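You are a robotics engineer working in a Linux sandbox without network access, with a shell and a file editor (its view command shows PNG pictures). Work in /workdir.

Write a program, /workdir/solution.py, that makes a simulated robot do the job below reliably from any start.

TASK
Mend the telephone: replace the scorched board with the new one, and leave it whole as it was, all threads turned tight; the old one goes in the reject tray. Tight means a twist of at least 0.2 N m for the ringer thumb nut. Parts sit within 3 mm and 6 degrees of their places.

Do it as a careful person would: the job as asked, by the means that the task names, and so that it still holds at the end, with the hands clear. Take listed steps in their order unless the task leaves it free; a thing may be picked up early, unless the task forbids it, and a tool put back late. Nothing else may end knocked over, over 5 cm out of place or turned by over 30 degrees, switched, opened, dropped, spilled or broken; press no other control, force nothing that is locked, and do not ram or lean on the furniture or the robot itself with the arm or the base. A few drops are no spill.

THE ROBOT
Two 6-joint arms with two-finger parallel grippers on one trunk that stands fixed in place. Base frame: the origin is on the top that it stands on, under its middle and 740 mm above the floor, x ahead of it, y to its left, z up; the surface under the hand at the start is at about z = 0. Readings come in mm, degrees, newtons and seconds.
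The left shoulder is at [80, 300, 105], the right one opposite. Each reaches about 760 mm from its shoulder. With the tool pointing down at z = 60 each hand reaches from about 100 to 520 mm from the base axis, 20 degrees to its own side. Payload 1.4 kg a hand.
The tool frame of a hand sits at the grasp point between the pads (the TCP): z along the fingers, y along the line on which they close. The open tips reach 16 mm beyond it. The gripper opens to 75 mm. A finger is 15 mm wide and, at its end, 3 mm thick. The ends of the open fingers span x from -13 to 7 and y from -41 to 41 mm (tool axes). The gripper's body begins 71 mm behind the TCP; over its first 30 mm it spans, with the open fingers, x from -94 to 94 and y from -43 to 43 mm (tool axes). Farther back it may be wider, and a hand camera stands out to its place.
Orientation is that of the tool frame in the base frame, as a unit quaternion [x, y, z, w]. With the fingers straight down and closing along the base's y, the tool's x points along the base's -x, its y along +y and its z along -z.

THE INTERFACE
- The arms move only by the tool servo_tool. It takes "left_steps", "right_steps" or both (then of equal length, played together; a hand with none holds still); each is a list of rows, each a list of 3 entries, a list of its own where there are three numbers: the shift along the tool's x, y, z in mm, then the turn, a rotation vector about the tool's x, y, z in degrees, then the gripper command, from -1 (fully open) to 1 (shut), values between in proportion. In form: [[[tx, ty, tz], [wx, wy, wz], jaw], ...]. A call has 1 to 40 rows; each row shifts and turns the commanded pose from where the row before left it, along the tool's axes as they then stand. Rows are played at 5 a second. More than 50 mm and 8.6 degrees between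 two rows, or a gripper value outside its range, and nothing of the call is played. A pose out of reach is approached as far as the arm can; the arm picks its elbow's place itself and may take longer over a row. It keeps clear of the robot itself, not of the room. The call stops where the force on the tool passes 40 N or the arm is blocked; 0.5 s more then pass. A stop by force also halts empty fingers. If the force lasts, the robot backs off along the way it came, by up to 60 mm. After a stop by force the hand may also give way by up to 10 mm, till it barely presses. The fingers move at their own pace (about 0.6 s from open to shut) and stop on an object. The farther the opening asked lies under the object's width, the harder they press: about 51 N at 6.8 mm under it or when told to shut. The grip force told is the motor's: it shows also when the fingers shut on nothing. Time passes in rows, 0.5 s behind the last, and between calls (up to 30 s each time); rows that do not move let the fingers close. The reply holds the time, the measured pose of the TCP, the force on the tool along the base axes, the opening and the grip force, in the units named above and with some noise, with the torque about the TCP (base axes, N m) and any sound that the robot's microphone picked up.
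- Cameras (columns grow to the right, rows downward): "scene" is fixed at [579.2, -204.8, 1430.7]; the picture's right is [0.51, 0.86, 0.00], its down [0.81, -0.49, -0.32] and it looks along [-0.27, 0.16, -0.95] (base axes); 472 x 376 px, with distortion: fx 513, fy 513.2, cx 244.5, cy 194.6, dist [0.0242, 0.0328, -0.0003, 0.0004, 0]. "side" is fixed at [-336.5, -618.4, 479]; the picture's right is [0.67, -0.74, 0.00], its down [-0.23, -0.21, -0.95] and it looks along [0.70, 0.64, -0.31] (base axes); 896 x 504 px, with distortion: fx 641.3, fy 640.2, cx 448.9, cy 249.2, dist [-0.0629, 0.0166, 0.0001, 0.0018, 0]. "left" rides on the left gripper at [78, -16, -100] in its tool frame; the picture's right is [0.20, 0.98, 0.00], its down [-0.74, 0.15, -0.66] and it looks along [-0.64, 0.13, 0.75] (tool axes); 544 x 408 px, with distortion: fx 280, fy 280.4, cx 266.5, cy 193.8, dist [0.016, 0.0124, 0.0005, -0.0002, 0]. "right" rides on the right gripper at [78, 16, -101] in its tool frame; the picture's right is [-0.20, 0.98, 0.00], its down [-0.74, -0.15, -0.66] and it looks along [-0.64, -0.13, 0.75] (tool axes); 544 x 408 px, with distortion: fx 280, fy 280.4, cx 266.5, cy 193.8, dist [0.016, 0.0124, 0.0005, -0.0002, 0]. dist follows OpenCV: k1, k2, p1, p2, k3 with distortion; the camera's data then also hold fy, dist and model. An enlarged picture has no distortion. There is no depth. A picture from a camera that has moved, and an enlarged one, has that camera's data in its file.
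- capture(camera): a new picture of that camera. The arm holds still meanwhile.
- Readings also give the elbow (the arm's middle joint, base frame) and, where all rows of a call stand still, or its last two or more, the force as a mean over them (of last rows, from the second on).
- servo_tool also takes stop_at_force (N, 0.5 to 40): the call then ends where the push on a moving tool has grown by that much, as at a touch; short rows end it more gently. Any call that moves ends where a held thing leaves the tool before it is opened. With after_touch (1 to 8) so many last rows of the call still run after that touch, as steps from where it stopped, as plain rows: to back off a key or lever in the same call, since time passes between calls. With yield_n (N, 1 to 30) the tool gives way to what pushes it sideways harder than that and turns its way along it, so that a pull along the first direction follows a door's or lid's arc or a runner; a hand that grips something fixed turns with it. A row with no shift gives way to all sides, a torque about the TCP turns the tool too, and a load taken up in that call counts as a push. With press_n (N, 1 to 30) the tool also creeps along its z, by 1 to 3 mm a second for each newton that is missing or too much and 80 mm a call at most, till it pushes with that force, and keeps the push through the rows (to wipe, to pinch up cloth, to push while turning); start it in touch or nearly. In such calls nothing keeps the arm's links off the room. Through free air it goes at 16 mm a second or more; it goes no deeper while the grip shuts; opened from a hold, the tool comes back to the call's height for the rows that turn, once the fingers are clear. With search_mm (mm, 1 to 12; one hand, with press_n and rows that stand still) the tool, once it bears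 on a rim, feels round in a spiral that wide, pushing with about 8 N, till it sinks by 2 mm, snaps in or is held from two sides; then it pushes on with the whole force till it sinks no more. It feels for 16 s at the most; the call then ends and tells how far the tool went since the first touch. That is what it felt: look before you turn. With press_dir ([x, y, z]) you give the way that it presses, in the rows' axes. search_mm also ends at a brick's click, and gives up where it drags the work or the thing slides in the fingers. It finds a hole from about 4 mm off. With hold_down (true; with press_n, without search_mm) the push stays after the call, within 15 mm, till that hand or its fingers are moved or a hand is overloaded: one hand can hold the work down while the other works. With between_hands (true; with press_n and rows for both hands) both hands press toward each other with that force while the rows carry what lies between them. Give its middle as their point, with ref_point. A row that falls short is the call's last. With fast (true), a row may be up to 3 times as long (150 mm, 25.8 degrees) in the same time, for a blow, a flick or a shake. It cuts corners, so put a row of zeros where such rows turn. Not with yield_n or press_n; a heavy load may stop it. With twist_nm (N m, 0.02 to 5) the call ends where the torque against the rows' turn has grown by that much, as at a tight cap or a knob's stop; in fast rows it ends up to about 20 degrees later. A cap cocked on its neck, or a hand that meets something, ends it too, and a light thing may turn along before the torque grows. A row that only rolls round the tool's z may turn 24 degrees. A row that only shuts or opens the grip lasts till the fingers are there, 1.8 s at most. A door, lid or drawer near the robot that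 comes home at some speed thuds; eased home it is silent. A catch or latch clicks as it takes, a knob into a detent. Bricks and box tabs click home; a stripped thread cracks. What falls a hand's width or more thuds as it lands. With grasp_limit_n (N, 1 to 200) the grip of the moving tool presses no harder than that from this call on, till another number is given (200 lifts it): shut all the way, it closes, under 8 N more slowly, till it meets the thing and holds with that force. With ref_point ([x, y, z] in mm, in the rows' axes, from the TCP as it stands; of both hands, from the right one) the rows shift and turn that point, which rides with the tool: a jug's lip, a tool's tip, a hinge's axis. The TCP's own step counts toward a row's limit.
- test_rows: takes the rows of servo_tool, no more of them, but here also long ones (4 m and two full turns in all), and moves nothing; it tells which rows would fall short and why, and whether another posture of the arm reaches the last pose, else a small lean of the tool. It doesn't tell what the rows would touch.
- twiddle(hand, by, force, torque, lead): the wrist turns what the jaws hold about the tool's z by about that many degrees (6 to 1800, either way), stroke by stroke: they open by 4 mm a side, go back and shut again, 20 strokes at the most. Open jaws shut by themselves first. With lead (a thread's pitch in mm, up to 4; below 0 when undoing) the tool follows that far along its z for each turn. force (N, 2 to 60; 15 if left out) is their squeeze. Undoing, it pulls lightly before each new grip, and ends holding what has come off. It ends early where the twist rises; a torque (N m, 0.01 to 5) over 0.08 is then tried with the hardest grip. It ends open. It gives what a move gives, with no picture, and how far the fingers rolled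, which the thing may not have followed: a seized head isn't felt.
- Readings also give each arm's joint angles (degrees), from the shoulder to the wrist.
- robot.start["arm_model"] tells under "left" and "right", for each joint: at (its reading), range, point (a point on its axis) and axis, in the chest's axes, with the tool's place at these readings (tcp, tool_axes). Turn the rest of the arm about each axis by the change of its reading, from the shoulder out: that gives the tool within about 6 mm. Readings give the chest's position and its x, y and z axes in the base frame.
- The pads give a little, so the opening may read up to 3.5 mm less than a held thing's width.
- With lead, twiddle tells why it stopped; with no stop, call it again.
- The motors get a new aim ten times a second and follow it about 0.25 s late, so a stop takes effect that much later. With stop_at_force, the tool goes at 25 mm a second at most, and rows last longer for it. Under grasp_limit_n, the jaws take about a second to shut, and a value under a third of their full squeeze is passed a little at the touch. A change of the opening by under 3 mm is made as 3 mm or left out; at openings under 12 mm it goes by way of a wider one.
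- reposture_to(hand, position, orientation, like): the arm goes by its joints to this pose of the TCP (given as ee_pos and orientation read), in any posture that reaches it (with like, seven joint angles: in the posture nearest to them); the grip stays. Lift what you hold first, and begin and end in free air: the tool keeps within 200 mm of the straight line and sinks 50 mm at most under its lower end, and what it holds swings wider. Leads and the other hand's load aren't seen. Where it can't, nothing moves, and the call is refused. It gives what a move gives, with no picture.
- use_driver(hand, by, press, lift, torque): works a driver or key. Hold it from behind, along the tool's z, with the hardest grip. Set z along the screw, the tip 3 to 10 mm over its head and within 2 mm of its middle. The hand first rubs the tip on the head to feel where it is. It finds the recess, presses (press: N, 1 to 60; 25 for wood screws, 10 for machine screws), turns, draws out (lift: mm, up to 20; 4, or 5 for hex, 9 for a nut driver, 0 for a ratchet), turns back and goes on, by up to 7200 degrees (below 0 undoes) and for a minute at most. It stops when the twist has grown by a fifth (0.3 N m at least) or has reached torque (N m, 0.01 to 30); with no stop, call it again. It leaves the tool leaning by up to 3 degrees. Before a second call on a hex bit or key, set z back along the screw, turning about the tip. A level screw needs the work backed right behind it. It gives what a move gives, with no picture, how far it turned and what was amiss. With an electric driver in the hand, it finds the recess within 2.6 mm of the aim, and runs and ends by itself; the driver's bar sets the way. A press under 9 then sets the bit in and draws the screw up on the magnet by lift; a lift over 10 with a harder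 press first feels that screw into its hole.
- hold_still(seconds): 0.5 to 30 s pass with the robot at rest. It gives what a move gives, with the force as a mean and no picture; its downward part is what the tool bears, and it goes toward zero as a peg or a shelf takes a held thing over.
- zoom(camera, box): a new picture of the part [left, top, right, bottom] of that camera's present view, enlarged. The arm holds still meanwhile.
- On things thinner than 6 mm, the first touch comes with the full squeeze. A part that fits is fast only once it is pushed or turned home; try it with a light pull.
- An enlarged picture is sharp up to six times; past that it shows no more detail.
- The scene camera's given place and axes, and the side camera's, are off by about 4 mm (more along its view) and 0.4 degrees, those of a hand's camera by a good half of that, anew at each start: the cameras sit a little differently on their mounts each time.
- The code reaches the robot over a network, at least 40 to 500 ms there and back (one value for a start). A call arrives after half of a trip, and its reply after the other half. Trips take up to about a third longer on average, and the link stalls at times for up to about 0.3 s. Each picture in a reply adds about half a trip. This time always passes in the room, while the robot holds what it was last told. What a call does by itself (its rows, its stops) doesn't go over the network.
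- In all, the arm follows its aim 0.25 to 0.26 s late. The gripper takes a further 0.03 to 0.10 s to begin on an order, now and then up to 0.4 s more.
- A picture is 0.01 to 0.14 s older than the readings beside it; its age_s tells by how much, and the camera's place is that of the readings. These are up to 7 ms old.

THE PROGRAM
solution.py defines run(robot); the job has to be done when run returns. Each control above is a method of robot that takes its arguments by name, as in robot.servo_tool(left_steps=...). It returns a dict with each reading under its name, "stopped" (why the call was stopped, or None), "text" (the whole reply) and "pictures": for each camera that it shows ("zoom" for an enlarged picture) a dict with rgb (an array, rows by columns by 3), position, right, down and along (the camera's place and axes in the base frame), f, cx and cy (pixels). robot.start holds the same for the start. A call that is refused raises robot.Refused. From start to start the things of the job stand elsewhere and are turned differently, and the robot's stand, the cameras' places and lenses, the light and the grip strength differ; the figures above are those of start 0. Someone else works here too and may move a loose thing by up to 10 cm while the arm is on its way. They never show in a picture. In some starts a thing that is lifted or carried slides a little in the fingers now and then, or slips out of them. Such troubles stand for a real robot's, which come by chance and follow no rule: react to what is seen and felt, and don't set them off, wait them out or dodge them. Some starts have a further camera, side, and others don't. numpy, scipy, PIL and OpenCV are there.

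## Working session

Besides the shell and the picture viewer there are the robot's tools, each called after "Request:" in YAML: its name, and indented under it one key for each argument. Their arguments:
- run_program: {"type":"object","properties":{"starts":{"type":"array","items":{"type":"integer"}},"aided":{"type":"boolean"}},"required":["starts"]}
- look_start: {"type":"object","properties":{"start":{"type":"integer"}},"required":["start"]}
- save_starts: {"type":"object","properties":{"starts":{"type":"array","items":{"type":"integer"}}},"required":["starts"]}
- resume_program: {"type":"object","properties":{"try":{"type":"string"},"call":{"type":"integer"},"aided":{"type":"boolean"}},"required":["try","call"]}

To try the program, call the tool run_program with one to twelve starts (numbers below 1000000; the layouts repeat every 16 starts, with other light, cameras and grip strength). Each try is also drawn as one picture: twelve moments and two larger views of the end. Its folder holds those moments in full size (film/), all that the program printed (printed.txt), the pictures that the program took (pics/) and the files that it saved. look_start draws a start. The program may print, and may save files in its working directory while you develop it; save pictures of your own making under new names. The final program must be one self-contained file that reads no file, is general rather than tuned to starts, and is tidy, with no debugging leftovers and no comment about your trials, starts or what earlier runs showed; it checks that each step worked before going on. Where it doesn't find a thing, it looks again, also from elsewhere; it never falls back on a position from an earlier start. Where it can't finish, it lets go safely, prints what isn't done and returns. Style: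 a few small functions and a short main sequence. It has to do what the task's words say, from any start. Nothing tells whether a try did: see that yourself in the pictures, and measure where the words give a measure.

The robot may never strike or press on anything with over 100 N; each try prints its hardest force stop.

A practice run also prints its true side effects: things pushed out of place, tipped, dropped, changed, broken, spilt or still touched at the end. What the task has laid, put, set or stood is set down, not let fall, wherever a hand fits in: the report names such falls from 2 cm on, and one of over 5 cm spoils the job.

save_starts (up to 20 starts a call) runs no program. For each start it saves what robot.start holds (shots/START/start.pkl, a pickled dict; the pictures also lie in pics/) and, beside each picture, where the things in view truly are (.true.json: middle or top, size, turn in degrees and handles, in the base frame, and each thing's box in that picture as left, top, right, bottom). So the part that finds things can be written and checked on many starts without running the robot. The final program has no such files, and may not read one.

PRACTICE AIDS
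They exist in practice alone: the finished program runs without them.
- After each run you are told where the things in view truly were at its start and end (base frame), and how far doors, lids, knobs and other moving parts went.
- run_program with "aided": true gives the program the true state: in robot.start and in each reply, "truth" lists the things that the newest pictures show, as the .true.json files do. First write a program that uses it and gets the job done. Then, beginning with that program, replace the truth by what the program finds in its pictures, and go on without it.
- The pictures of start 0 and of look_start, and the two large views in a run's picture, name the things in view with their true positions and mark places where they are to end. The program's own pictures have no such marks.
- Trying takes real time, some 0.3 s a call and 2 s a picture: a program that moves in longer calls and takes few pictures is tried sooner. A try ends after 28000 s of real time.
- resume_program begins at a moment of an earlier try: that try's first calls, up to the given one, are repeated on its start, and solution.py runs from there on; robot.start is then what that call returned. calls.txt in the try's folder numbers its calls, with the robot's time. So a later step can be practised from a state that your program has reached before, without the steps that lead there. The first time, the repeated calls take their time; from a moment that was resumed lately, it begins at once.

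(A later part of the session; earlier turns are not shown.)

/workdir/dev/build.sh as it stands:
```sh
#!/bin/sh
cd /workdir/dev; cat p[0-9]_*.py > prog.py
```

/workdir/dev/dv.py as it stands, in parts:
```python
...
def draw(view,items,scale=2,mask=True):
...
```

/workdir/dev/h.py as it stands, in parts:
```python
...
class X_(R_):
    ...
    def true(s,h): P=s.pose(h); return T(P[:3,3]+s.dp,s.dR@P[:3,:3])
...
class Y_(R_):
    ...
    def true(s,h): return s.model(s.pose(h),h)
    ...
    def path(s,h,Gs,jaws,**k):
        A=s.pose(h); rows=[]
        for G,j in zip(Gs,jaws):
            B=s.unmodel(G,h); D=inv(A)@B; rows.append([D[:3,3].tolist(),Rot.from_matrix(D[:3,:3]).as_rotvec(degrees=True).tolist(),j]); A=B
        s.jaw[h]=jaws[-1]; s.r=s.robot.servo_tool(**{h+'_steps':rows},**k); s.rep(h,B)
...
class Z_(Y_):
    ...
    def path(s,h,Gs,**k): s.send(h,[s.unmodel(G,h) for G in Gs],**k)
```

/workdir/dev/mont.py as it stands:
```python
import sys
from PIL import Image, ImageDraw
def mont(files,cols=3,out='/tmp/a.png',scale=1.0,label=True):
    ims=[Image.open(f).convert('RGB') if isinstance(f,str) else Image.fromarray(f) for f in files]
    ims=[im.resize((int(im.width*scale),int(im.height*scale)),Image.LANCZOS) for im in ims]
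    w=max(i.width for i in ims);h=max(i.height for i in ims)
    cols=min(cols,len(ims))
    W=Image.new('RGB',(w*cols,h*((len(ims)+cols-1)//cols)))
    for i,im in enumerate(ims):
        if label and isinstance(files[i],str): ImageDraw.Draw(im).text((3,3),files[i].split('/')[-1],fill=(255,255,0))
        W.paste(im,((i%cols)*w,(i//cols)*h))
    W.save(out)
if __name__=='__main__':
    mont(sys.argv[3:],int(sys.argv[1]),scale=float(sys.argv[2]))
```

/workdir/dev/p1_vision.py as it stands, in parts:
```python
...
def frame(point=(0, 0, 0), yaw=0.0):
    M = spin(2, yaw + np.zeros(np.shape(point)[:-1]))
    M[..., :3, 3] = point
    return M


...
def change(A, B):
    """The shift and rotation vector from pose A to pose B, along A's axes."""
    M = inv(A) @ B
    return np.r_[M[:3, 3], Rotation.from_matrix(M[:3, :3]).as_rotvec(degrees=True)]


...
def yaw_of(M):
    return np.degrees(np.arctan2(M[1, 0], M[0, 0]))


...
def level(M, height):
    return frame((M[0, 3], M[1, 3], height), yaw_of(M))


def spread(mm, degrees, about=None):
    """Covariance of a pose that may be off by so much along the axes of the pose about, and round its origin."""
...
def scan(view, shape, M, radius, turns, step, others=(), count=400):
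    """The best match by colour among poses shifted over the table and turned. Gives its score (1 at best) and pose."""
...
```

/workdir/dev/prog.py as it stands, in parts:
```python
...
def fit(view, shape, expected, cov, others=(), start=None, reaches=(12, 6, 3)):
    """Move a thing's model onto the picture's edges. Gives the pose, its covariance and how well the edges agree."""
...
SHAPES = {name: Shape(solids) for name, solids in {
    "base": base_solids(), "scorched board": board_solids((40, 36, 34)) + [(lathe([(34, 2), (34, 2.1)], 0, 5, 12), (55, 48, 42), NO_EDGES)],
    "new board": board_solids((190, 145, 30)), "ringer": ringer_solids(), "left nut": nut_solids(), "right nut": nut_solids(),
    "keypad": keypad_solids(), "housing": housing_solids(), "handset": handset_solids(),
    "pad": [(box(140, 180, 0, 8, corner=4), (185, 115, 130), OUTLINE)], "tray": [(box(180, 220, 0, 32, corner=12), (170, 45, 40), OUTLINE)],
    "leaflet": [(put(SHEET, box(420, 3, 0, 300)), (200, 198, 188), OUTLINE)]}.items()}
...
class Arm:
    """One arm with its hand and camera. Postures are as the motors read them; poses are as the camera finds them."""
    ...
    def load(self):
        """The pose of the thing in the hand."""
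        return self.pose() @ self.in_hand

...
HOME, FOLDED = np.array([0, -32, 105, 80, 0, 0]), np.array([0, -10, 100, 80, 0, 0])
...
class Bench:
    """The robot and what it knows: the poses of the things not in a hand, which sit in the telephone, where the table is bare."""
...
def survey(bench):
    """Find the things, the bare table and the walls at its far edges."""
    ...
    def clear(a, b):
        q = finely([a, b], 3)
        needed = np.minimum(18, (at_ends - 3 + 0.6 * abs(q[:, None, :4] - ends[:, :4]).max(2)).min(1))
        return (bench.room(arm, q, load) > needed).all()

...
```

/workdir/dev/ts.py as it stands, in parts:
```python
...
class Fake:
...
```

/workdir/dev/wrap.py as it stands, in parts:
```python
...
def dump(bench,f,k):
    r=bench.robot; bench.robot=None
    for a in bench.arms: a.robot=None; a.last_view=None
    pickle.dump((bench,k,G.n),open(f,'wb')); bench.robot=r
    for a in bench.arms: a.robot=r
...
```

```bash
cd /workdir && sed -n 290,560p dev/p6_skills.py; cat dev/wrap.py dev/res.sh dev/lg.sh dev/ed.py
```

```text
        approach(bench, arm, raised(offset, NEAR))
        base = line_up(bench, arm, raised(offset, NEAR))
        above = touch_down(arm, base @ offset)
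        see_held(bench, arm, arm.view())
        if misfit(name, arm.load(), base @ frame(SEATS[name]))[2] < (6 if name in ("housing", "handset") else 4):
            return above
        arm.mark = None
        lift(bench, arm)
    raise Trouble(f"the {name} doesn't go onto its seat")


def inspect(bench, arm, name):
    """How far a part that has been let go on the base is off its seat; the handset is looked at from where both its ends show."""
    postures = viewpoints(bench, arm, put(bench.poses[name], (0, 0, 20)), 200, 300)[:60] if name == "handset" else []
    if len(postures):
        travel(bench, arm, max(postures, key=lambda q: sight(bench, arm, q, name)))
    view = arm.view()
    seat, M = look(bench, arm, "base", view) @ frame(SEATS[name]), bench.poses[name]
    M = best_fit(view, SHAPES[name], M, spread((4, 4, 1.5), (1, 1, 3)), around(bench, arm, [name]), M @ frame(hops(3, 7)))[0]
    bench.poses[name] = bench.seat(name) @ inv(seat) @ M
    return misfit(name, M, seat)


def fetch(bench, name):
    """Get a thing into a hand and over its goal, putting it down on the way if no single grip will do."""
    if needs_regrip(bench, name):
        put_aside(bench, name)
    move = choose_grip(bench, name, *goals_of(bench, name))
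    if not move.grip:
        raise Trouble(f"the {name} is out of reach")
    pick(bench, name, move.grip)
    return move


def snap_home(arm):
    """Press the housing in the hand down till it is heard to snap."""
    for force in (8, 14, 20, 26, 32):
        if "snap" not in arm.heard:
            arm.press(force)
    arm.press(arm.push + 3)
    arm.press(arm.push / 2)
    if "snap" not in arm.heard:
        raise Trouble("the housing doesn't snap home")


def put_back(bench, name):
    """Seat a part. Nothing but the eye guides the handset, so the aim for it is corrected by where it comes to lie."""
    aim = np.array(SEATS[name], float)
    for _ in range(4):
        arm = fetch(bench, name).grip.arm
        arm.heard = ""
        above = lower_onto_base(bench, arm, aim)
        if name == "housing":
            snap_home(arm)
        if name == "handset":
            line_up(bench, arm, raised(frame(aim), above + 1.5))
        release(bench, arm, SEATS[name][2])
        withdraw(bench, arm, name)
        sideways, turn, up = inspect(bench, arm, name)
        if sideways < (1.8 if name == "handset" else 3) and turn < 3.5 and up < 3:
            bench.poses[name] = level(bench.poses[name], SEATS[name][2])
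            return bench.seated.add(name)
        if name == "handset" and sideways < 8:
            aim[:2] -= 0.6 * change(bench.seat(name), bench.poses[name])[:2]
    raise Trouble(f"the {name} is off its seat")


# ---------------------------------------------------------------- the nuts

def nut_height(bench, arm, name):
    """Look at the telephone and at a nut on its stud. Gives how far the nut is above its seat."""
    view = arm.view()
    nut = look(bench, arm, name, view)
    M = fit(view, SHAPES[name], nut, spread((0.4, 0.4, 2), 0.3), around(bench, arm, [name]), reaches=(6, 3, 3))[0]
    bench.poses[name] = raised(bench.poses[name], M[2, 3] - nut[2, 3])
    return bench.poses[name][2, 3] - SEATS[name][2]


def round_nut(bench, name, sweep, last):
    """The postures that take the hand round a nut to this heading in the telephone's frame."""
    middle = (sweep.low + sweep.high) / 2
    now = (yaw_of(inv(bench.poses[name]) @ sweep.arm.pose()) - middle) % 360 - 180 + middle
    path = sweep.arm.posture(bench.poses[name] @ spin(2, np.linspace(now, last, 20)) @ hand_at(NUT_HEAD, 0, sweep.tilt))
    if leeway(path).min() < 0:
        raise Trouble(f"the way round the {name} is out of reach")
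    return path


def stroke(bench, name, sweep, last, **limits):
    """Turn the gripped nut, pressing on it so that the telephone stays put. Gives how far it went if the twist stopped it, else None."""
    arm, path, before = sweep.arm, round_nut(bench, name, sweep, last), sweep.arm.pose()
    arm.press(10)
    stopped = arm.play(paced(np.vstack([arm.goal, path]), 35), False, **limits)
    arm.relax()
    if stopped and "torque" not in stopped:
        raise Trouble(f"the turning of the {name} was stopped: {stopped}")
    return norm(change(before, arm.pose())[3:]) if stopped else None


def regrip(bench, name, sweep, heading):
    """Let go of a nut, go round it and grip it at this heading."""
    arm = sweep.arm
    arm.open_to(NUT_WIDE)
    arm.mark = None
    look(bench, arm, name)
    arm.follow(round_nut(bench, name, sweep, heading))
    nut_height(bench, arm, name)
    arm.settle(bench.poses[name] @ hand_at(NUT_HEAD, heading, sweep.tilt), 1.3)
    shut_on(arm, name, NUT_WIDTH)


def take_hold(bench, name, grip, heading):
    reach_for(bench, name, grip._replace(hand=hand_at(NUT_HEAD, heading, grip.tilt)))
    shut_on(grip.arm, name, grip.width)


def unscrew(bench, name, grip):
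    """Turn a nut till it comes off, and lift it."""
    arm, sweep = grip.arm, choose_sweep(bench, name, grip.arm, grip.tilt)
    take_hold(bench, name, grip, sweep.low)
    for done in np.arange(1, 80) * (sweep.high - sweep.low) / 360:
        stroke(bench, name, sweep, sweep.high)
        if done > 12:
            break
        if bench.poses[name][2, 3] - SEATS[name][2] > 5 or done > 6.4:
            gripped = arm.pose()
            arm.glide(raised(gripped, 9), 4, False)
            if arm.pose()[2, 3] - gripped[2, 3] > 6:
                take(bench, name, grip, arm.pose() @ inv(gripped) @ bench.poses[name])
                return lift(bench, arm)
            arm.glide(gripped, 4, False)
        regrip(bench, name, sweep, sweep.low)
    raise Trouble(f"the {name} doesn't come off")


def start_nut(bench, arm, yaw):
    """Lower the nut in the hand over its stud: it is on where it sinks below the height at which its rim rests on the stud."""
    name = arm.held
    seat = frame(SEATS[name], yaw)
    approach(bench, arm, raised(seat, 14))
    base, rim = line_up(bench, arm, raised(seat, 12)), None
    for shift in [np.array([3.8, 0, 0]), *hops(1.6, 19)]:
        M = base @ seat @ frame(shift)
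        arm.settle(raised(M, 12) @ inv(arm.in_hand), 0.6)
        height = touch_down(arm, raised(M, 7))
        if height < (rim or -9) - 1.6:
            return
        rim = max(rim or -9, height)
        arm.glide(raised(M, 12) @ inv(arm.in_hand), 8)
    raise Trouble(f"the {name} doesn't find its stud")


def screw_on(bench, name):
    """Start a nut on its stud, or take hold of it if it is there, and turn it till a new grip moves it no farther."""
    if name in bench.seated:
        grip = min(usable(bench, name, STEEP), key=lambda way: way[0])[1]
        arm, sweep = grip.arm, choose_sweep(bench, name, grip.arm, grip.tilt)
        take_hold(bench, name, grip, sweep.high)
    else:
        grip = fetch(bench, name).grip
        arm, sweep = grip.arm, choose_sweep(bench, name, grip.arm, grip.tilt)
        start_nut(bench, arm, sweep.high - yaw_of(inv(arm.in_hand)) - 180)
        arm.held, bench.poses[name] = None, raised(bench.seat(name), 6)
        bench.seated.add(name)
    stopped_before = False
    for _ in range(int(10 * 360 / (sweep.high - sweep.low))):
        went = stroke(bench, name, sweep, sweep.low, twist_nm=0.3)
        if stopped_before and went is not None and went < 30:
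            arm.open_to(grip.wide)
            if nut_height(bench, arm, name) > 1.5:
                break
            bench.poses[name] = bench.seat(name)
            return withdraw(bench, arm, name)
        stopped_before = went is not None
        regrip(bench, name, sweep, sweep.high)
    raise Trouble(f"the {name} doesn't go tight on its seat")


# ---------------------------------------------------------------- the job

def put_aside(bench, name):
    grip = way_aside(bench, name).grip
    if name in NUTS and name in bench.seated:
        unscrew(bench, name, grip)
    pick(bench, name, grip)
    goal = way_aside(bench, name).goal
    carry(bench, grip.arm, goal)
    set_down(bench, grip.arm, goal)


def bring_near(bench, name):
    plan_places(bench, name)
    if name in bench.places:
        put_aside(bench, name)


def reject(bench, name):
    _, grip, goal = fetch(bench, name)
    offset = inv(bench.poses["tray"]) @ goal
    look_past_load(bench, grip.arm, "tray", goal)
    carry(bench, grip.arm, bench.poses["tray"] @ offset)
    set_down(bench, grip.arm, bench.poses["tray"] @ offset)


STEPS = [(bring_near, "new board"), *((put_aside, name) for name in TAKEN_OFF[:-1]), (reject, "scorched board"), (put_back, "new board"),
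         (put_back, "ringer"), (screw_on, NUTS[0]), (screw_on, NUTS[1]), (put_back, "keypad"), (put_back, "housing"), (put_back, "handset")]


def back_off(bench, arm):
    """Stop pushing, let go of anything but a load, and rise clear."""
    arm.relax()
    if arm.held and arm.opening < arm.grip.width - 8:
        bench.poses[arm.held] = level(arm.load(), 0)
        bench.strays.add(arm.held)
        arm.held = None
    if not arm.held and arm.jaws == 0:
        arm.open_to(min(arm.opening + 14, WIDEST))
    rising = arm.posture(raised(arm.pose(), np.arange(10, min(200 - arm.pose()[2, 3], 65), 10)))
    arm.mark, rising = None, rising[np.cumprod(leeway(rising) > 1) > 0]
    if len(rising):
        arm.follow(rising, 10)


def attempt(bench, step, name):
    """Do a step; after trouble get clear, find what has gone astray, and do it again."""
    for tries in range(6):
        try:
            for arm in bench.arms if tries else ():
                back_off(bench, arm)
            for stray in sorted(bench.strays):
                find_again(bench, stray)
            return step(bench, name)
        except (Trouble, bench.robot.Refused) as trouble:
            bench.strays |= {trouble.name} if isinstance(trouble, Lost) else set()
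            print(f"{name}: {trouble}")
    raise Trouble(f"gave up on the {name}")


def leave(bench):
    """Stand whatever is still in a hand on the table, and take the hands away."""
    for arm in bench.arms:
        try:
            if arm.held:
                attempt(bench, put_aside, arm.held)
            back_off(bench, arm)
            go_home(bench, arm)
        except (Trouble, bench.robot.Refused) as trouble:
            print(f"the {arm.side} hand isn't clear: {trouble}")


def run(robot):
    bench, left_to_do = Bench(robot), list(STEPS)
    try:
        survey(bench)
        for step, name in STEPS:
            attempt(bench, step, name)
            left_to_do.pop(0)
    except (Trouble, robot.Refused) as trouble:
        print(f"{trouble}; not done:", ", ".join(f"{step.__name__.replace('_', ' ')} ({name})" for step, name in left_to_do))
    if bench.headroom is not None:
        leave(bench)
"""dev wrapper: logging, drawings, state pickles, resume"""
import os,sys,time,pickle,json,traceback; os.environ['OMP_NUM_THREADS']='1'
sys.path.insert(0,'/workdir/dev')
from dv import *
from PIL import Image
class G: n=0; t=0; log=None; truth={}; k=0; bench=None; recs=[]; moves=[]; depth=0
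def L(*a): print(f'{G.n:4d} {G.t:5.0f} '+' '*G.depth,*a,file=G.log,flush=True)
def r1(x): return np.round(np.asarray(x,float),1).tolist()
SKIP=('left_','right_','chest','time','stops so','stopped','truth')
class Proxy:
    def __init__(s,robot): s.robot=robot; s.start=robot.start; s.Refused=robot.Refused
    def __getattr__(s,name):
        f=getattr(s.robot,name)
        def call(**k):
            r=f(**k); G.n+=1; G.t=r.get('time',G.t); G.last=r
            if r.get('truth'): G.truth=truths(r['truth'])
            if name=='servo_tool':
                extra=[l for l in r['text'].split('\n') if l and not l.startswith(SKIP) and 'joints allow' not in l]
                if r['stopped'] or extra: L('  !',(r['stopped'] or '')[:150],[e[:150] for e in extra])
            return r
        return call
def hook(name,after=None,show=True):
    f=getattr(prog,name)
    def g(*a,**k):
        if show: L(name,*[x for x in a if isinstance(x,(str,int,float))],*[f'{x.arm.side} tilt{x.tilt}' for x in a if isinstance(x,Grip)])
        G.depth+=1
        try: r=f(*a,**k)
        finally: G.depth-=1
        if after: after(r,*a,**k)
        return r
    setattr(prog,name,g)
def save(view,items,tag,rec):
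    G.k+=1; name=f'v{G.n:04d}_{tag.replace(" ","")}'
    Image.fromarray(draw(view,items,1.5)).save('dbg/'+name+'.jpg',quality=85)
    pickle.dump((cv2.imencode('.png',view.rgb)[1],np.packbits(view.clear),view.pose,view.f,view.centre,rec),open('dbg/'+name+'.pkl','wb'))
def vs_truth(name,M):
    T=G.truth.get('nut' if name in NUTS else name)
    if not T: return ''
    N,tilt=min(T,key=lambda t:norm(t[0][:3,3]-M[:3,3])); return f'T{r1(change(N,M)[[0,1,2,5]])} {tilt}'
def install():
    fit0,scan0=prog.fit,prog.scan
    def fit_(*a,**k): r=fit0(*a,**k); G.fits.append(r[2]); return r
    def scan_(*a,**k):
        r=scan0(*a,**k)
        if a[3]==0 and a[5]==2: G.scans.append(r[0])
        return r
    G.fits,G.scans=[],[]; prog.fit,prog.scan=fit_,scan_
    look0=prog.look
    def look(bench,arm,name,view=None,*aa,**kk):
        view=view or arm.view(); root=bench.root(name); before=bench.poses[root]; G.fits,G.scans=[],[]; P0=arm.pose()
        rec=dict(root=root,poses=dict(bench.poses),pile=bench.pile(name),hand=P0,opening=arm.opening,held=arm.held,in_hand=arm.in_hand)
        try: M=look0(bench,arm,name,view,*aa,**kk)
        except Lost:
            L('LOST',root,np.round(G.fits,2),np.round(G.scans,2)); save(view,[(joined(bench.pile(name)),before)]+prog.around(bench,arm,bench.pile(name)),'lost_'+root,rec); raise
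        R=M@inv(bench.pile(name)[name]); back=P0@inv(arm.pose()); rec['found']=back@R
        L('look',root,np.round(G.fits,2),np.round(G.scans,2),'moved',r1(change(before,R)),'arm',r1(change(P0,arm.pose())[:3]),vs_truth(root,R))
        save(view,[(s,back@N) for s,N in [(joined(bench.pile(name)),R),arm.fingers()]+([(SHAPES[arm.held],arm.load())] if arm.held else [])],root,rec)
        return M
    prog.look=look
    held0=prog.see_held
    def see_held(bench,arm,view):
        G.fits=[]; before=arm.in_hand; rec=dict(held=arm.held,in_hand=before,hand=arm.pose(),opening=arm.opening)
        try: held0(bench,arm,view)
        finally:
            L('held',arm.held,np.round(G.fits,2),'slid',r1(change(inv(before),inv(arm.in_hand))),'o',arm.opening,vs_truth(arm.held,arm.load()) if arm.held else '')
            if arm.held: save(view,[(SHAPES[arm.held],arm.load()),arm.fingers()],'held_'+arm.held,rec)
    prog.see_held=see_held
    play0=Arm.play
    def play(arm,postures,free,**k):
        r=play0(arm,postures,free,**k); G.moves.append((G.n,arm.side,joints(inv(arm.foot)@arm.aim),arm.q,arm.force,arm.torque,arm.held,arm.push,free,r,arm.droop)); return r
    Arm.play=play
    settle0=Arm.settle
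    def settle(arm,M,*a,**k):
        n=G.n; settle0(arm,M,*a,**k); L('settle',G.n-n,r1(change(M,arm.pose())))
    Arm.settle=settle
    open0=Arm.open_to
    def open_to(arm,w):
        P=arm.pose(); open0(arm,w); L('jaws',w,'->',arm.opening,r1(change(P,arm.pose())[:3]))
    Arm.open_to=open_to
    press0=Arm.press
    def press(arm,f):
        P=arm.pose(); press0(arm,f)
        if f: L('press',f,r1(arm.pose()[:3,3]-P[:3,3]),'F',arm.force)
    Arm.press=press
    ff0=Arm.find_fingers
    def ff(arm):
        m=arm.mount; G.fits=[]; ff0(arm); L('fingers',arm.side,np.round(G.fits,2),r1(change(m,arm.mount)))
    Arm.find_fingers=ff
    for n in ('reach_for','lift','set_down','carry','lower_onto_base','plan_places','unscrew','start_nut','withdraw','line_up'): hook(n)
    hook('sight',lambda r,*a:G.sights.append(r),False); G.sights=[]
    hook('look_past_load',lambda r,*a:(L('sights',len(G.sights),r1(np.percentile(G.sights,[50,90,100]))),G.sights.clear()),False)
    for n in ('touch_down','misfit','nut_height'): hook(n,lambda r,*a,n=n,**k:L(n,r1(r)),False)
    hook('stroke',lambda r,bench,name,sw,last,**k:L('stroke to',last,'at',round(yaw_of(inv(bench.poses['base'])@sw.arm.pose())+180),'F',*G.moves[-2][4:6],'off',r1(put(inv(bench.poses[name])@sw.arm.pose(),PAD))),False)
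    hook('survey',lambda r,b:L({n:r1([*M[:2,3],yaw_of(M)]) for n,M in b.poses.items() if n not in SEATS or n=='new board'},b.walls))
    att=prog.attempt
    def attempt(bench,step,name):
        k=[i for i,s in enumerate(prog.STEPS) if s[1]==name and s[0].__name__==step.__name__][0]
        dump(bench,f'state{k}.pkl',k); L('==== STEP',k,step.__name__,name,'real',round(time.time()-G.t0))
        if k>=G.stop: raise SystemExit
        return att(bench,step,name)
    prog.attempt=attempt
def dump(bench,f,k):
    r=bench.robot; bench.robot=None
    for a in bench.arms: a.robot=None; a.last_view=None
    pickle.dump((bench,k,G.n),open(f,'wb')); bench.robot=r
    for a in bench.arms: a.robot=r
def run(robot,resume=None,stop=99):
    os.makedirs('dbg',exist_ok=True); G.log=open('log.txt','w'); G.t0=time.time(); G.stop=stop; install(); p=Proxy(robot)
    if resume:
        bench,k,G.n=pickle.load(open(resume,'rb')); bench.robot=p
        for a in bench.arms: a.robot=p
        prog.Bench=lambda r:bench; prog.survey=lambda b:setattr(prog,'Bench',Bench); keep=prog.attempt
        def attempt(b,step,name):
            if [i for i,s in enumerate(prog.STEPS) if s[1]==name and s[0].__name__==step.__name__][0]>=k: keep(b,step,name)
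        prog.attempt=attempt
    try: prog.run(p); L('DONE')
    except SystemExit: L('STOPPED')
    except Exception: L('EXC',"".join(l for l in traceback.format_exc().splitlines(True) if "prog.py" in l or not l.startswith(" "))[-700:])
    finally: pickle.dump(G.moves,open('moves.pkl','wb')); L('real',round(time.time()-G.t0))
#!/bin/sh
# res.sh run step stop
R="'/workdir/runs/$1/state$2.pkl',"
cat > /workdir/solution.py <<F
import sys; sys.path.insert(0,'/workdir/dev')
import wrap
def run(robot): wrap.run(robot, ${1:+"$R"} stop=${3:-99})
F
cd /workdir/dev; sh build.sh
[ -n "$1" ] && grep "STEP $2 " /workdir/runs/$1/log.txt
true
#!/bin/sh
# lg.sh run from to : brief log
awk -v a=${2:-0} -v b=${3:-99999} '$1+0>=a && $1+0<=b || $1+0==0' /workdir/runs/$1/log.txt | grep -v "${4:-jaws\|press\|settle}" | sed 's/, / /g; s/  */ /g; s/-0\.0/0/g; s/\b0\.0\b/0/g' | cut -c1-170
"""tiny editing helpers"""
import glob,re
def _find(t):
    fs=[f for f in sorted(glob.glob('/workdir/dev/p[0-9]_*.py')) if t in open(f).read()]
    assert len(fs)==1 and open(fs[0]).read().count(t)==1,(t,fs)
    return fs[0]
def rep(a,b):
    f=_find(a); s=open(f).read(); open(f,'w').write(s.replace(a,b))
def redef(new,name=None):
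    """replace a function or method (by name of the first def in new, or name)"""
    new=new.strip('\n'); ind=re.match(r' *',new).group() if new else ''
    name=name or re.search(r'def (\w+)',new).group(1)
    if name.startswith('.'): ind,name='    ',name[1:]
    head='\n'+ind+f'def {name}('; f=_find(head); s=open(f).read(); a=s.index(head)+1
    m=re.search(r'\n\n+(?= {0,%d}\S)'%len(ind),s[a:]); b=a+m.start() if m else len(s.rstrip('\n'))
    if not new: b=a+m.end() if m else len(s)
    open(f,'w').write(s[:a]+new+s[b:])
```

```bash
cd /workdir/dev && cat t23.py dv.py; ls ../runs | tail -40
```

```text
from dv import *
from ts import Fake
def follow(a,path,*x,**k): a.q=a.goal=np.array(path[-1],float)
prog.Arm.follow=follow; s0=prog.search; f0=prog.fit; ims=[]
for i in range(16):
    r=Fake(i); b=Bench(r); prog.HOME=FOLDED; r.d['scene']=[r.d['scene'][k] for k in (0,2,1)]; sc=[]; V=[]
    def srch(view,*a): x=s0(view,*a); sc.append(x[0]); return x
    def fit_(view,*a,**k): x=f0(view,*a,**k); sc.append(x[2]); V.append(view); return x
    prog.search,prog.fit=srch,fit_; survey(b); T=r.T
    print(i,np.round(sc,2),*[(n[:4],change(T[n],b.poses[n])[[0,1,5]].round().astype(int).tolist()) for n in ('base','new board','leaflet') if n in T],'leaf',T['leaflet'][:2,3] if 'leaflet' in T else None,b.walls)
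    if i in (4,5,7,15): ims.append(draw(V[0],b.shapes(),1.6,False))
mont(ims,2)
"""dev helpers for prog"""
import sys,pickle,json,time,glob; sys.path.insert(0,'/workdir/dev')
import prog; from prog import *
from mont import mont
np.set_printoptions(precision=2, suppress=True, linewidth=170)
def draw(view,items,scale=2,mask=True):
    im=view.rgb.copy()
    if mask: im[view.clear==0]=im[view.clear==0]*0.6+np.array([0,50,50])
    im=cv2.resize(im,None,fx=scale,fy=scale,interpolation=cv2.INTER_CUBIC)
    for k,(shape,M) in enumerate(items):
        P,D=outline(view,shape,M,[(s,N) for s,N in items if N is not M])
        if len(P):
          for u,v in (view.pixels(put(M,P))+.5)*scale-.5: cv2.circle(im,(int(round(u*16)),int(round(v*16))),9,[(255,0,255),(255,255,0),(0,255,255)][k%3],-1,cv2.LINE_AA,4)
    return im
NAMES={'telephone base':'base','telephone housing':'housing','telephone handset':'handset','telephone keypad':'keypad','bell ringer':'ringer','scorched board':'scorched board','new board':'new board','antistatic pad':'pad','reject tray':'tray','leaflet':'leaflet','ringer thumb nut':'nut'}
def truths(tr):
    out={}
    for t in tr:
        if 'centre' in t and t['name'] in NAMES:
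            out.setdefault(NAMES[t['name']],[]).append((frame([*t['centre'][:2],t['foot_top_z'][0]],t['yaw']),t['tilt']))
    return out
def start(i):
    s=pickle.load(open(f'/workdir/shots/{i}/start.pkl','rb')); T={}
    for f in glob.glob(f'/workdir/shots/{i}/pics/*.true.json'):
        tr=json.load(open(f)); tr=tr['things'] if isinstance(tr,dict) else tr
        for k,v in truths(tr).items(): T.setdefault(k,[]).extend(m for m,_ in v)
    if 'base' not in T: T['base']=[level(T['housing'][0],0)]
    return s,{k:min(v,key=lambda m:norm(m[:2,3]-T['base'][0][:2,3])) for k,v in T.items()}
012_start0
013_start0
014_start0
015_start0
016_start0
016_start1
016_start10
016_start15
016_start2
017_start0
017_start1
017_start2
017_start3
017_start4
017_start5
017_start6
017_start7
018_start10
018_start11
018_start12
018_start13
018_start14
018_start15
018_start8
018_start9
019_start0
020_start0
020_start21
021_start0
022_start0
022_start3
023_start0
024_start0
025_start0
026_start0
027_start0
028_start0
029_start0
030_start0
031_start0
```

```bash
cd /workdir/dev && sh build.sh; time python t23.py
```

```text
0 [0.82 0.64 0.79 0.5  0.61 0.85 0.32 0.62 0.48] ('base', [12, 2, 0]) ('new ', [14, 1, 0]) ('leaf', [8, 11, 0]) leaf [576. 180.] [730. 610.]
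1 [0.82 0.58 0.78 0.58 0.66 0.83 0.45 0.63 0.47] ('base', [6, 5, -1]) ('new ', [1, 11, -1]) ('leaf', [3, 18, 0]) leaf [ 520. -111.] [680. 420.]
2 [0.83 0.65 0.76 0.4  0.49 0.72 0.4  0.51 0.36] ('base', [2, 9, -1]) ('new ', [-3, 1, 0]) ('leaf', [3, 14, -1]) leaf [614. 170.] [740. 620.]
3 [0.82 0.63 0.77 0.5  0.6  0.75 0.46 0.65 0.4 ] ('base', [0, 12, 0]) ('new ', [-10, 11, 0]) ('leaf', [-8, 21, 0]) leaf [556. -81.] [750. 430.]
4 [0.82 0.7  0.76 0.56 0.67 0.79 0.49 0.6  0.42] ('base', [-2, 6, -1]) ('new ', [-6, 2, 0]) ('leaf', [-845, 6, 2]) leaf [ 629. -540.] [730. 930.]
5 [0.87 0.68 0.77 0.54 0.57 0.82 0.41 0.49 0.2 ] ('base', [3, 9, 0]) ('new ', [-6, 14, 0]) ('leaf', [-1081, -127, -29]) leaf [ 629. -340.] [ 740. 1140.]
6 [0.8  0.58 0.76 0.55 0.64 0.8  0.4  0.64 0.49] ('base', [3, 1, 0]) ('new ', [1, 5, 0]) ('leaf', [4, 13, 0]) leaf [618. -45.] [730. 420.]
7 [0.84 0.65 0.66 0.35 0.44 0.74 0.37 0.7  0.18] ('base', [1, 4, 0]) ('new ', [4, 2, -1]) ('leaf', [-163, 7, -45]) leaf [414. 505.] [ 630. 1020.]
8 [0.83 0.46 0.77 0.51 0.61 0.83 0.37 0.69 0.36] ('base', [-2, 3, 0]) ('new ', [-1, 3, -1]) ('leaf', [-1, 6, 1]) leaf [571. 194.] [670. 670.]
9 [0.81 0.61 0.72 0.53 0.66 0.81 0.36 0.66 0.3 ] ('base', [-2, -14, 0]) ('new ', [1, -8, 0]) ('leaf', [3, 3, 1]) leaf [590.   4.] [720. 520.]
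10 [0.81 0.53 0.8  0.54 0.65 0.83 0.42 0.69 0.46] ('base', [-7, -1, 0]) ('new ', [-7, -3, 0]) ('leaf', [-7, 8, 0]) leaf [583. -16.] [720. 430.]
11 [0.83 0.42 0.8  0.51 0.61 0.84 0.43 0.76 0.46] ('base', [4, 1, 0]) ('new ', [7, 2, 0]) ('leaf', [5, 2, 0]) leaf [592. 164.] [720. 610.]
12 [0.83 0.63 0.78 0.48 0.61 0.74 0.32 0.66 0.41] ('base', [2, 8, -1]) ('new ', [-1, 2, -1]) ('leaf', [-2, 8, 1]) leaf [582.  33.] [730. 420.]
13 [0.82 0.4  0.8  0.52 0.63 0.86 0.43 0.76 0.44] ('base', [-3, 3, 0]) ('new ', [0, 4, 0]) ('leaf', [-1, 5, -1]) leaf [ 623. -125.] [730. 420.]
14 [0.85 0.79 0.82 0.52 0.65 0.75 0.36 0.68 0.65] ('base', [-2, 12, 1]) ('new ', [5, 11, 0]) ('leaf', [3, 15, 0]) leaf [576.  -8.] [690. 460.]
15 [0.85 0.51 0.75 0.4  0.56 0.77 0.33 0.59 0.11] ('base', [-4, 12, 1]) ('new ', [0, 4, 2]) ('leaf', [44, 20, -13]) leaf [554. 292.] [720. 720.]
real	1m25.447s
user	2m8.131s
sys	0m0.960s
```

View /tmp/a.png

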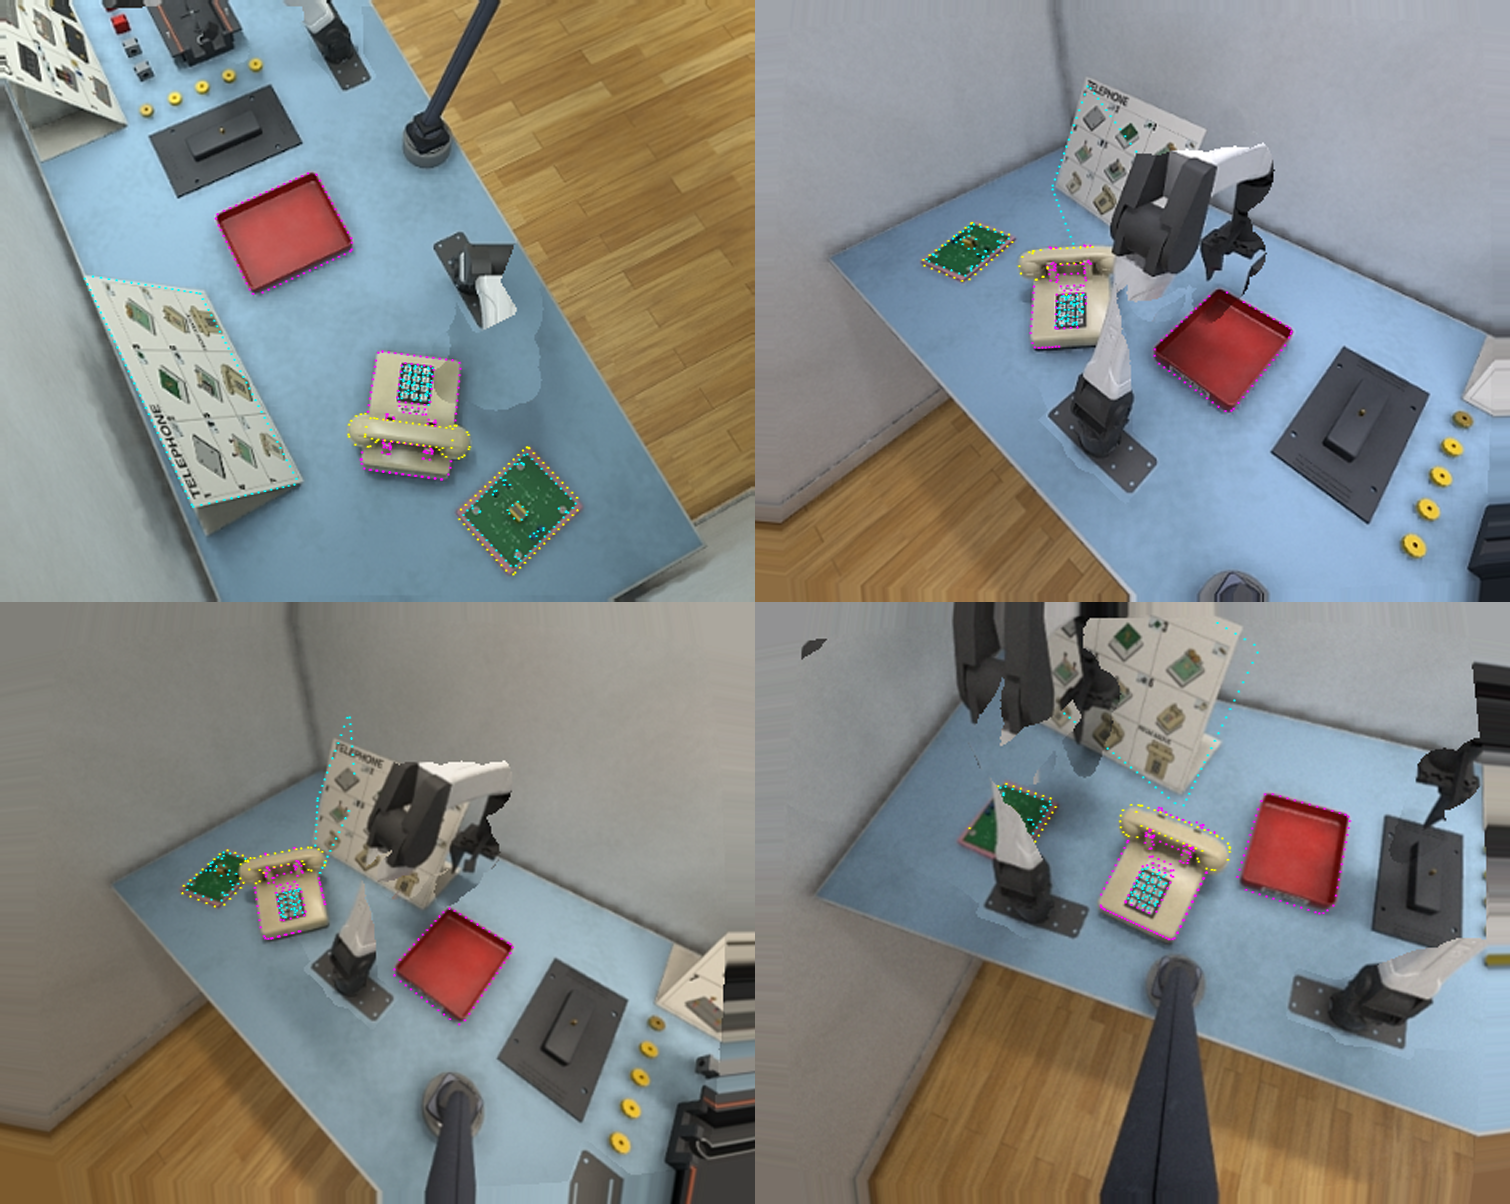

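```bash
cd /workdir/dev && cat ts.py | head -30; cat > t24.py <<'E'
from dv import *
import json
for i in range(16):
    L=[]
    for f in glob.glob(f'/workdir/shots/{i}/pics/*.true.json'):
        tr=json.load(open(f)); tr=tr['things'] if isinstance(tr,dict) else tr
        L+=[(t['name'],tuple(np.round(t['centre'][:2])),round(t['yaw'],1)) for t in tr if 'centre' in t and t['name'] in('leaflet','reject tray')]
    print(i,sorted(set(L)))
E
python t24.py | sed 's/np.float64//g'
```

```text
import sys; sys.path.insert(0,'/workdir/dev')
from dv import *
class Fake:
    def __init__(s,i): s.start,s.T=start(i); s.d=pickle.load(open(glob.glob(f'/workdir/runs/01[78]_start{i}/survey.pkl')[0],'rb')); s.k=-1
    def capture(s,camera): s.k+=1; return {'pictures':{'scene':s.d['scene'][s.k][0]}}
def bench_of(i):
    r=Fake(i); b=Bench(r)
    for a in b.arms:
        def follow(path,*x,a=a,**k): a.q=a.goal=np.array(path[-1],float)
        a.follow=follow
    keep=prog.map_bench
    def mb(bench,view,reach): b.view=view; keep(bench,view,reach)
    prog.map_bench=mb; survey(b); prog.map_bench=keep
    for a in b.arms: del a.follow
    return b,r.T
if __name__=='__main__':
  ims=[];maps=[]
  for i in range(16):
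    t=time.time(); b,T=bench_of(i)
    print('\n',i,round(time.time()-t,1),*[(n,change(T[n],b.poses[n])[[0,1,5]].round().tolist()) for n in ('base','new board','tray','leaflet') if n in T],b.walls,T['tray'][:2,3]+(385,870))
    ims.append(draw(b.view,b.shapes(),1)); maps.append((b.table[::-1,::-1,None]*np.array([255,255,255])).astype(np.uint8).repeat(2,0).repeat(2,1))
    b.robot=None
    for a in b.arms: a.robot=None
    pickle.dump((b,T),open(f'/workdir/dev/bench{i}.pkl','wb'))
  mont(ims,4); mont(maps,4,out='/tmp/b.png')
0 [('leaflet', ((576.0), (180.0)), -87.0), ('reject tray', ((345.0), (-250.0)), -90.0)]
1 [('leaflet', ((520.0), (-111.0)), -87.0), ('reject tray', ((295.0), (-450.0)), -90.0)]
2 [('leaflet', ((614.0), (170.0)), -86.0), ('reject tray', ((345.0), (-250.0)), -90.0)]
3 [('leaflet', ((556.0), (-81.0)), -90.0), ('reject tray', ((345.0), (-450.0)), -90.0)]
4 [('leaflet', ((629.0), (-540.0)), -90.0), ('reject tray', ((345.0), (50.0)), -90.0)]
5 [('leaflet', ((629.0), (-340.0)), -90.0), ('reject tray', ((345.0), (250.0)), -90.0)]
6 [('leaflet', ((618.0), (-45.0)), -86.0), ('reject tray', ((345.0), (-450.0)), -90.0)]
7 [('leaflet', ((414.0), (505.0)), -89.0), ('leaflet', ((529.0), (-440.0)), -90.0), ('reject tray', ((245.0), (150.0)), -90.0)]
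8 [('leaflet', ((571.0), (194.0)), -94.0), ('reject tray', ((295.0), (-200.0)), -90.0)]
9 [('leaflet', ((590.0), (4.0)), -92.0), ('reject tray', ((345.0), (-350.0)), -90.0)]
10 [('leaflet', ((583.0), (-16.0)), -88.0), ('reject tray', ((345.0), (-450.0)), -90.0)]
11 [('leaflet', ((592.0), (164.0)), -85.0), ('reject tray', ((345.0), (-250.0)), -90.0)]
12 [('leaflet', ((582.0), (33.0)), -102.0), ('reject tray', ((345.0), (-450.0)), -90.0)]
13 [('leaflet', ((623.0), (-125.0)), -94.0), ('reject tray', ((345.0), (-450.0)), -90.0)]
14 [('leaflet', ((576.0), (-8.0)), -90.0), ('reject tray', ((295.0), (-400.0)), -90.0)]
15 [('leaflet', ((554.0), (292.0)), -104.0), ('reject tray', ((345.0), (-150.0)), -90.0)]
```

```bash
cd /workdir/dev && cat > t25.py <<'E'
from dv import *
from ts import Fake
def follow(a,path,*x,**k): a.q=a.goal=np.array(path[-1],float)
prog.Arm.follow=follow; s0=prog.search; l0=prog.look_round_arms; out=[]
for i in range(16):
    r=Fake(i); b=Bench(r); prog.HOME=FOLDED; r.d['scene']=[r.d['scene'][k] for k in (0,2,1)]; S={}
    def srch(view,shape,*a):
        S['view']=copy(view); S['view'].clear=view.clear.copy(); S['poses']=dict(b.poses); return s0(view,shape,*a)
    def lra(b): S['whole']=l0(b); return S['whole']
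    prog.search,prog.look_round_arms=srch,lra; survey(b); S['walls']=b.walls; S['T']=r.T; out.append(S)
pickle.dump(out,open('/tmp/leaf.pkl','wb'))
E
python t25.py; cat > t26.py <<'E'
from dv import *
D=pickle.load(open('/tmp/leaf.pkl','rb')); ims=[]
shape=SHAPES['leaflet']
for i,S in enumerate(D):
    t=time.time(); others=[(SHAPES[n],M) for n,M in S['poses'].items()]
    view,whole=S['view'],S['whole']
    starts=[scan(view,shape,frame((S['walls'][0]-160,S['poses']['base'][1,3]+y,0),-90),150,[a],12,others,300) for a in range(-20,21,5) for y in (-200,0,200)]
    starts=sorted(starts,key=lambda m:-m[0])[:14]
    res=[]
    for c,M in starts:
        N,_,e=fit(whole,shape,M,spread((40,40,0.1),(0.01,0.01,5)),others,reaches=(16,10,6,3))
        res.append((e,scan(view,shape,N,0,[0],2,others)[0],N))
    e,c,N=max(res,key=lambda m:m[0]*m[1]); N=level(N,0)
    print(i,round(e,2),round(c,2),N[:2,3].round(),round(yaw_of(N)),change(S['T']['leaflet'],N)[[0,1,5]].round(),round(time.time()-t,1))
    if i in (5,7,15,9): ims.append(draw(whole,[(shape,N)],1.5))
mont(ims,2)
E
python t26.py
```

```text
0 0.48 0.6 [588. 173.] -87 [ 8. 11. -0.] 1.0
1 0.47 0.62 [ 538. -113.] -87 [ 3. 18. -0.] 1.0
2 0.39 0.36 [627. 169.] -85 [ 2. 13.  1.] 0.9
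3 0.41 0.54 [578. -73.] -90 [-8. 22.  0.] 0.8
4 0.43 0.56 [634. 305.] -88 [-845.    5.    2.] 1.0
5 0.49 0.22 [606. 739.] -94 [-1079.   -23.    -4.] 0.9
6 0.49 0.63 [631. -48.] -86 [ 4. 13. -0.] 1.0
7 0.44 0.44 [421. 506.] -89 [-1.  7.  0.] 0.9
8 0.36 0.71 [577. 195.] -92 [-1.  6.  2.] 1.0
9 0.31 0.66 [592.   1.] -91 [3. 2. 1.] 1.1
10 0.46 0.68 [590.  -8.] -88 [-7.  8. -0.] 1.0
11 0.46 0.73 [594. 159.] -85 [ 5.  2. -0.] 1.0
12 0.41 0.62 [590.  33.] -101 [-2.  8.  1.] 1.0
13 0.44 0.75 [ 628. -125.] -95 [-0.  5. -1.] 1.1
14 0.65 0.65 [591. -11.] -90 [ 3. 15. -0.] 1.0
15 0.42 0.37 [563. 289.] -105 [ 1.  9. -1.] 0.9
```

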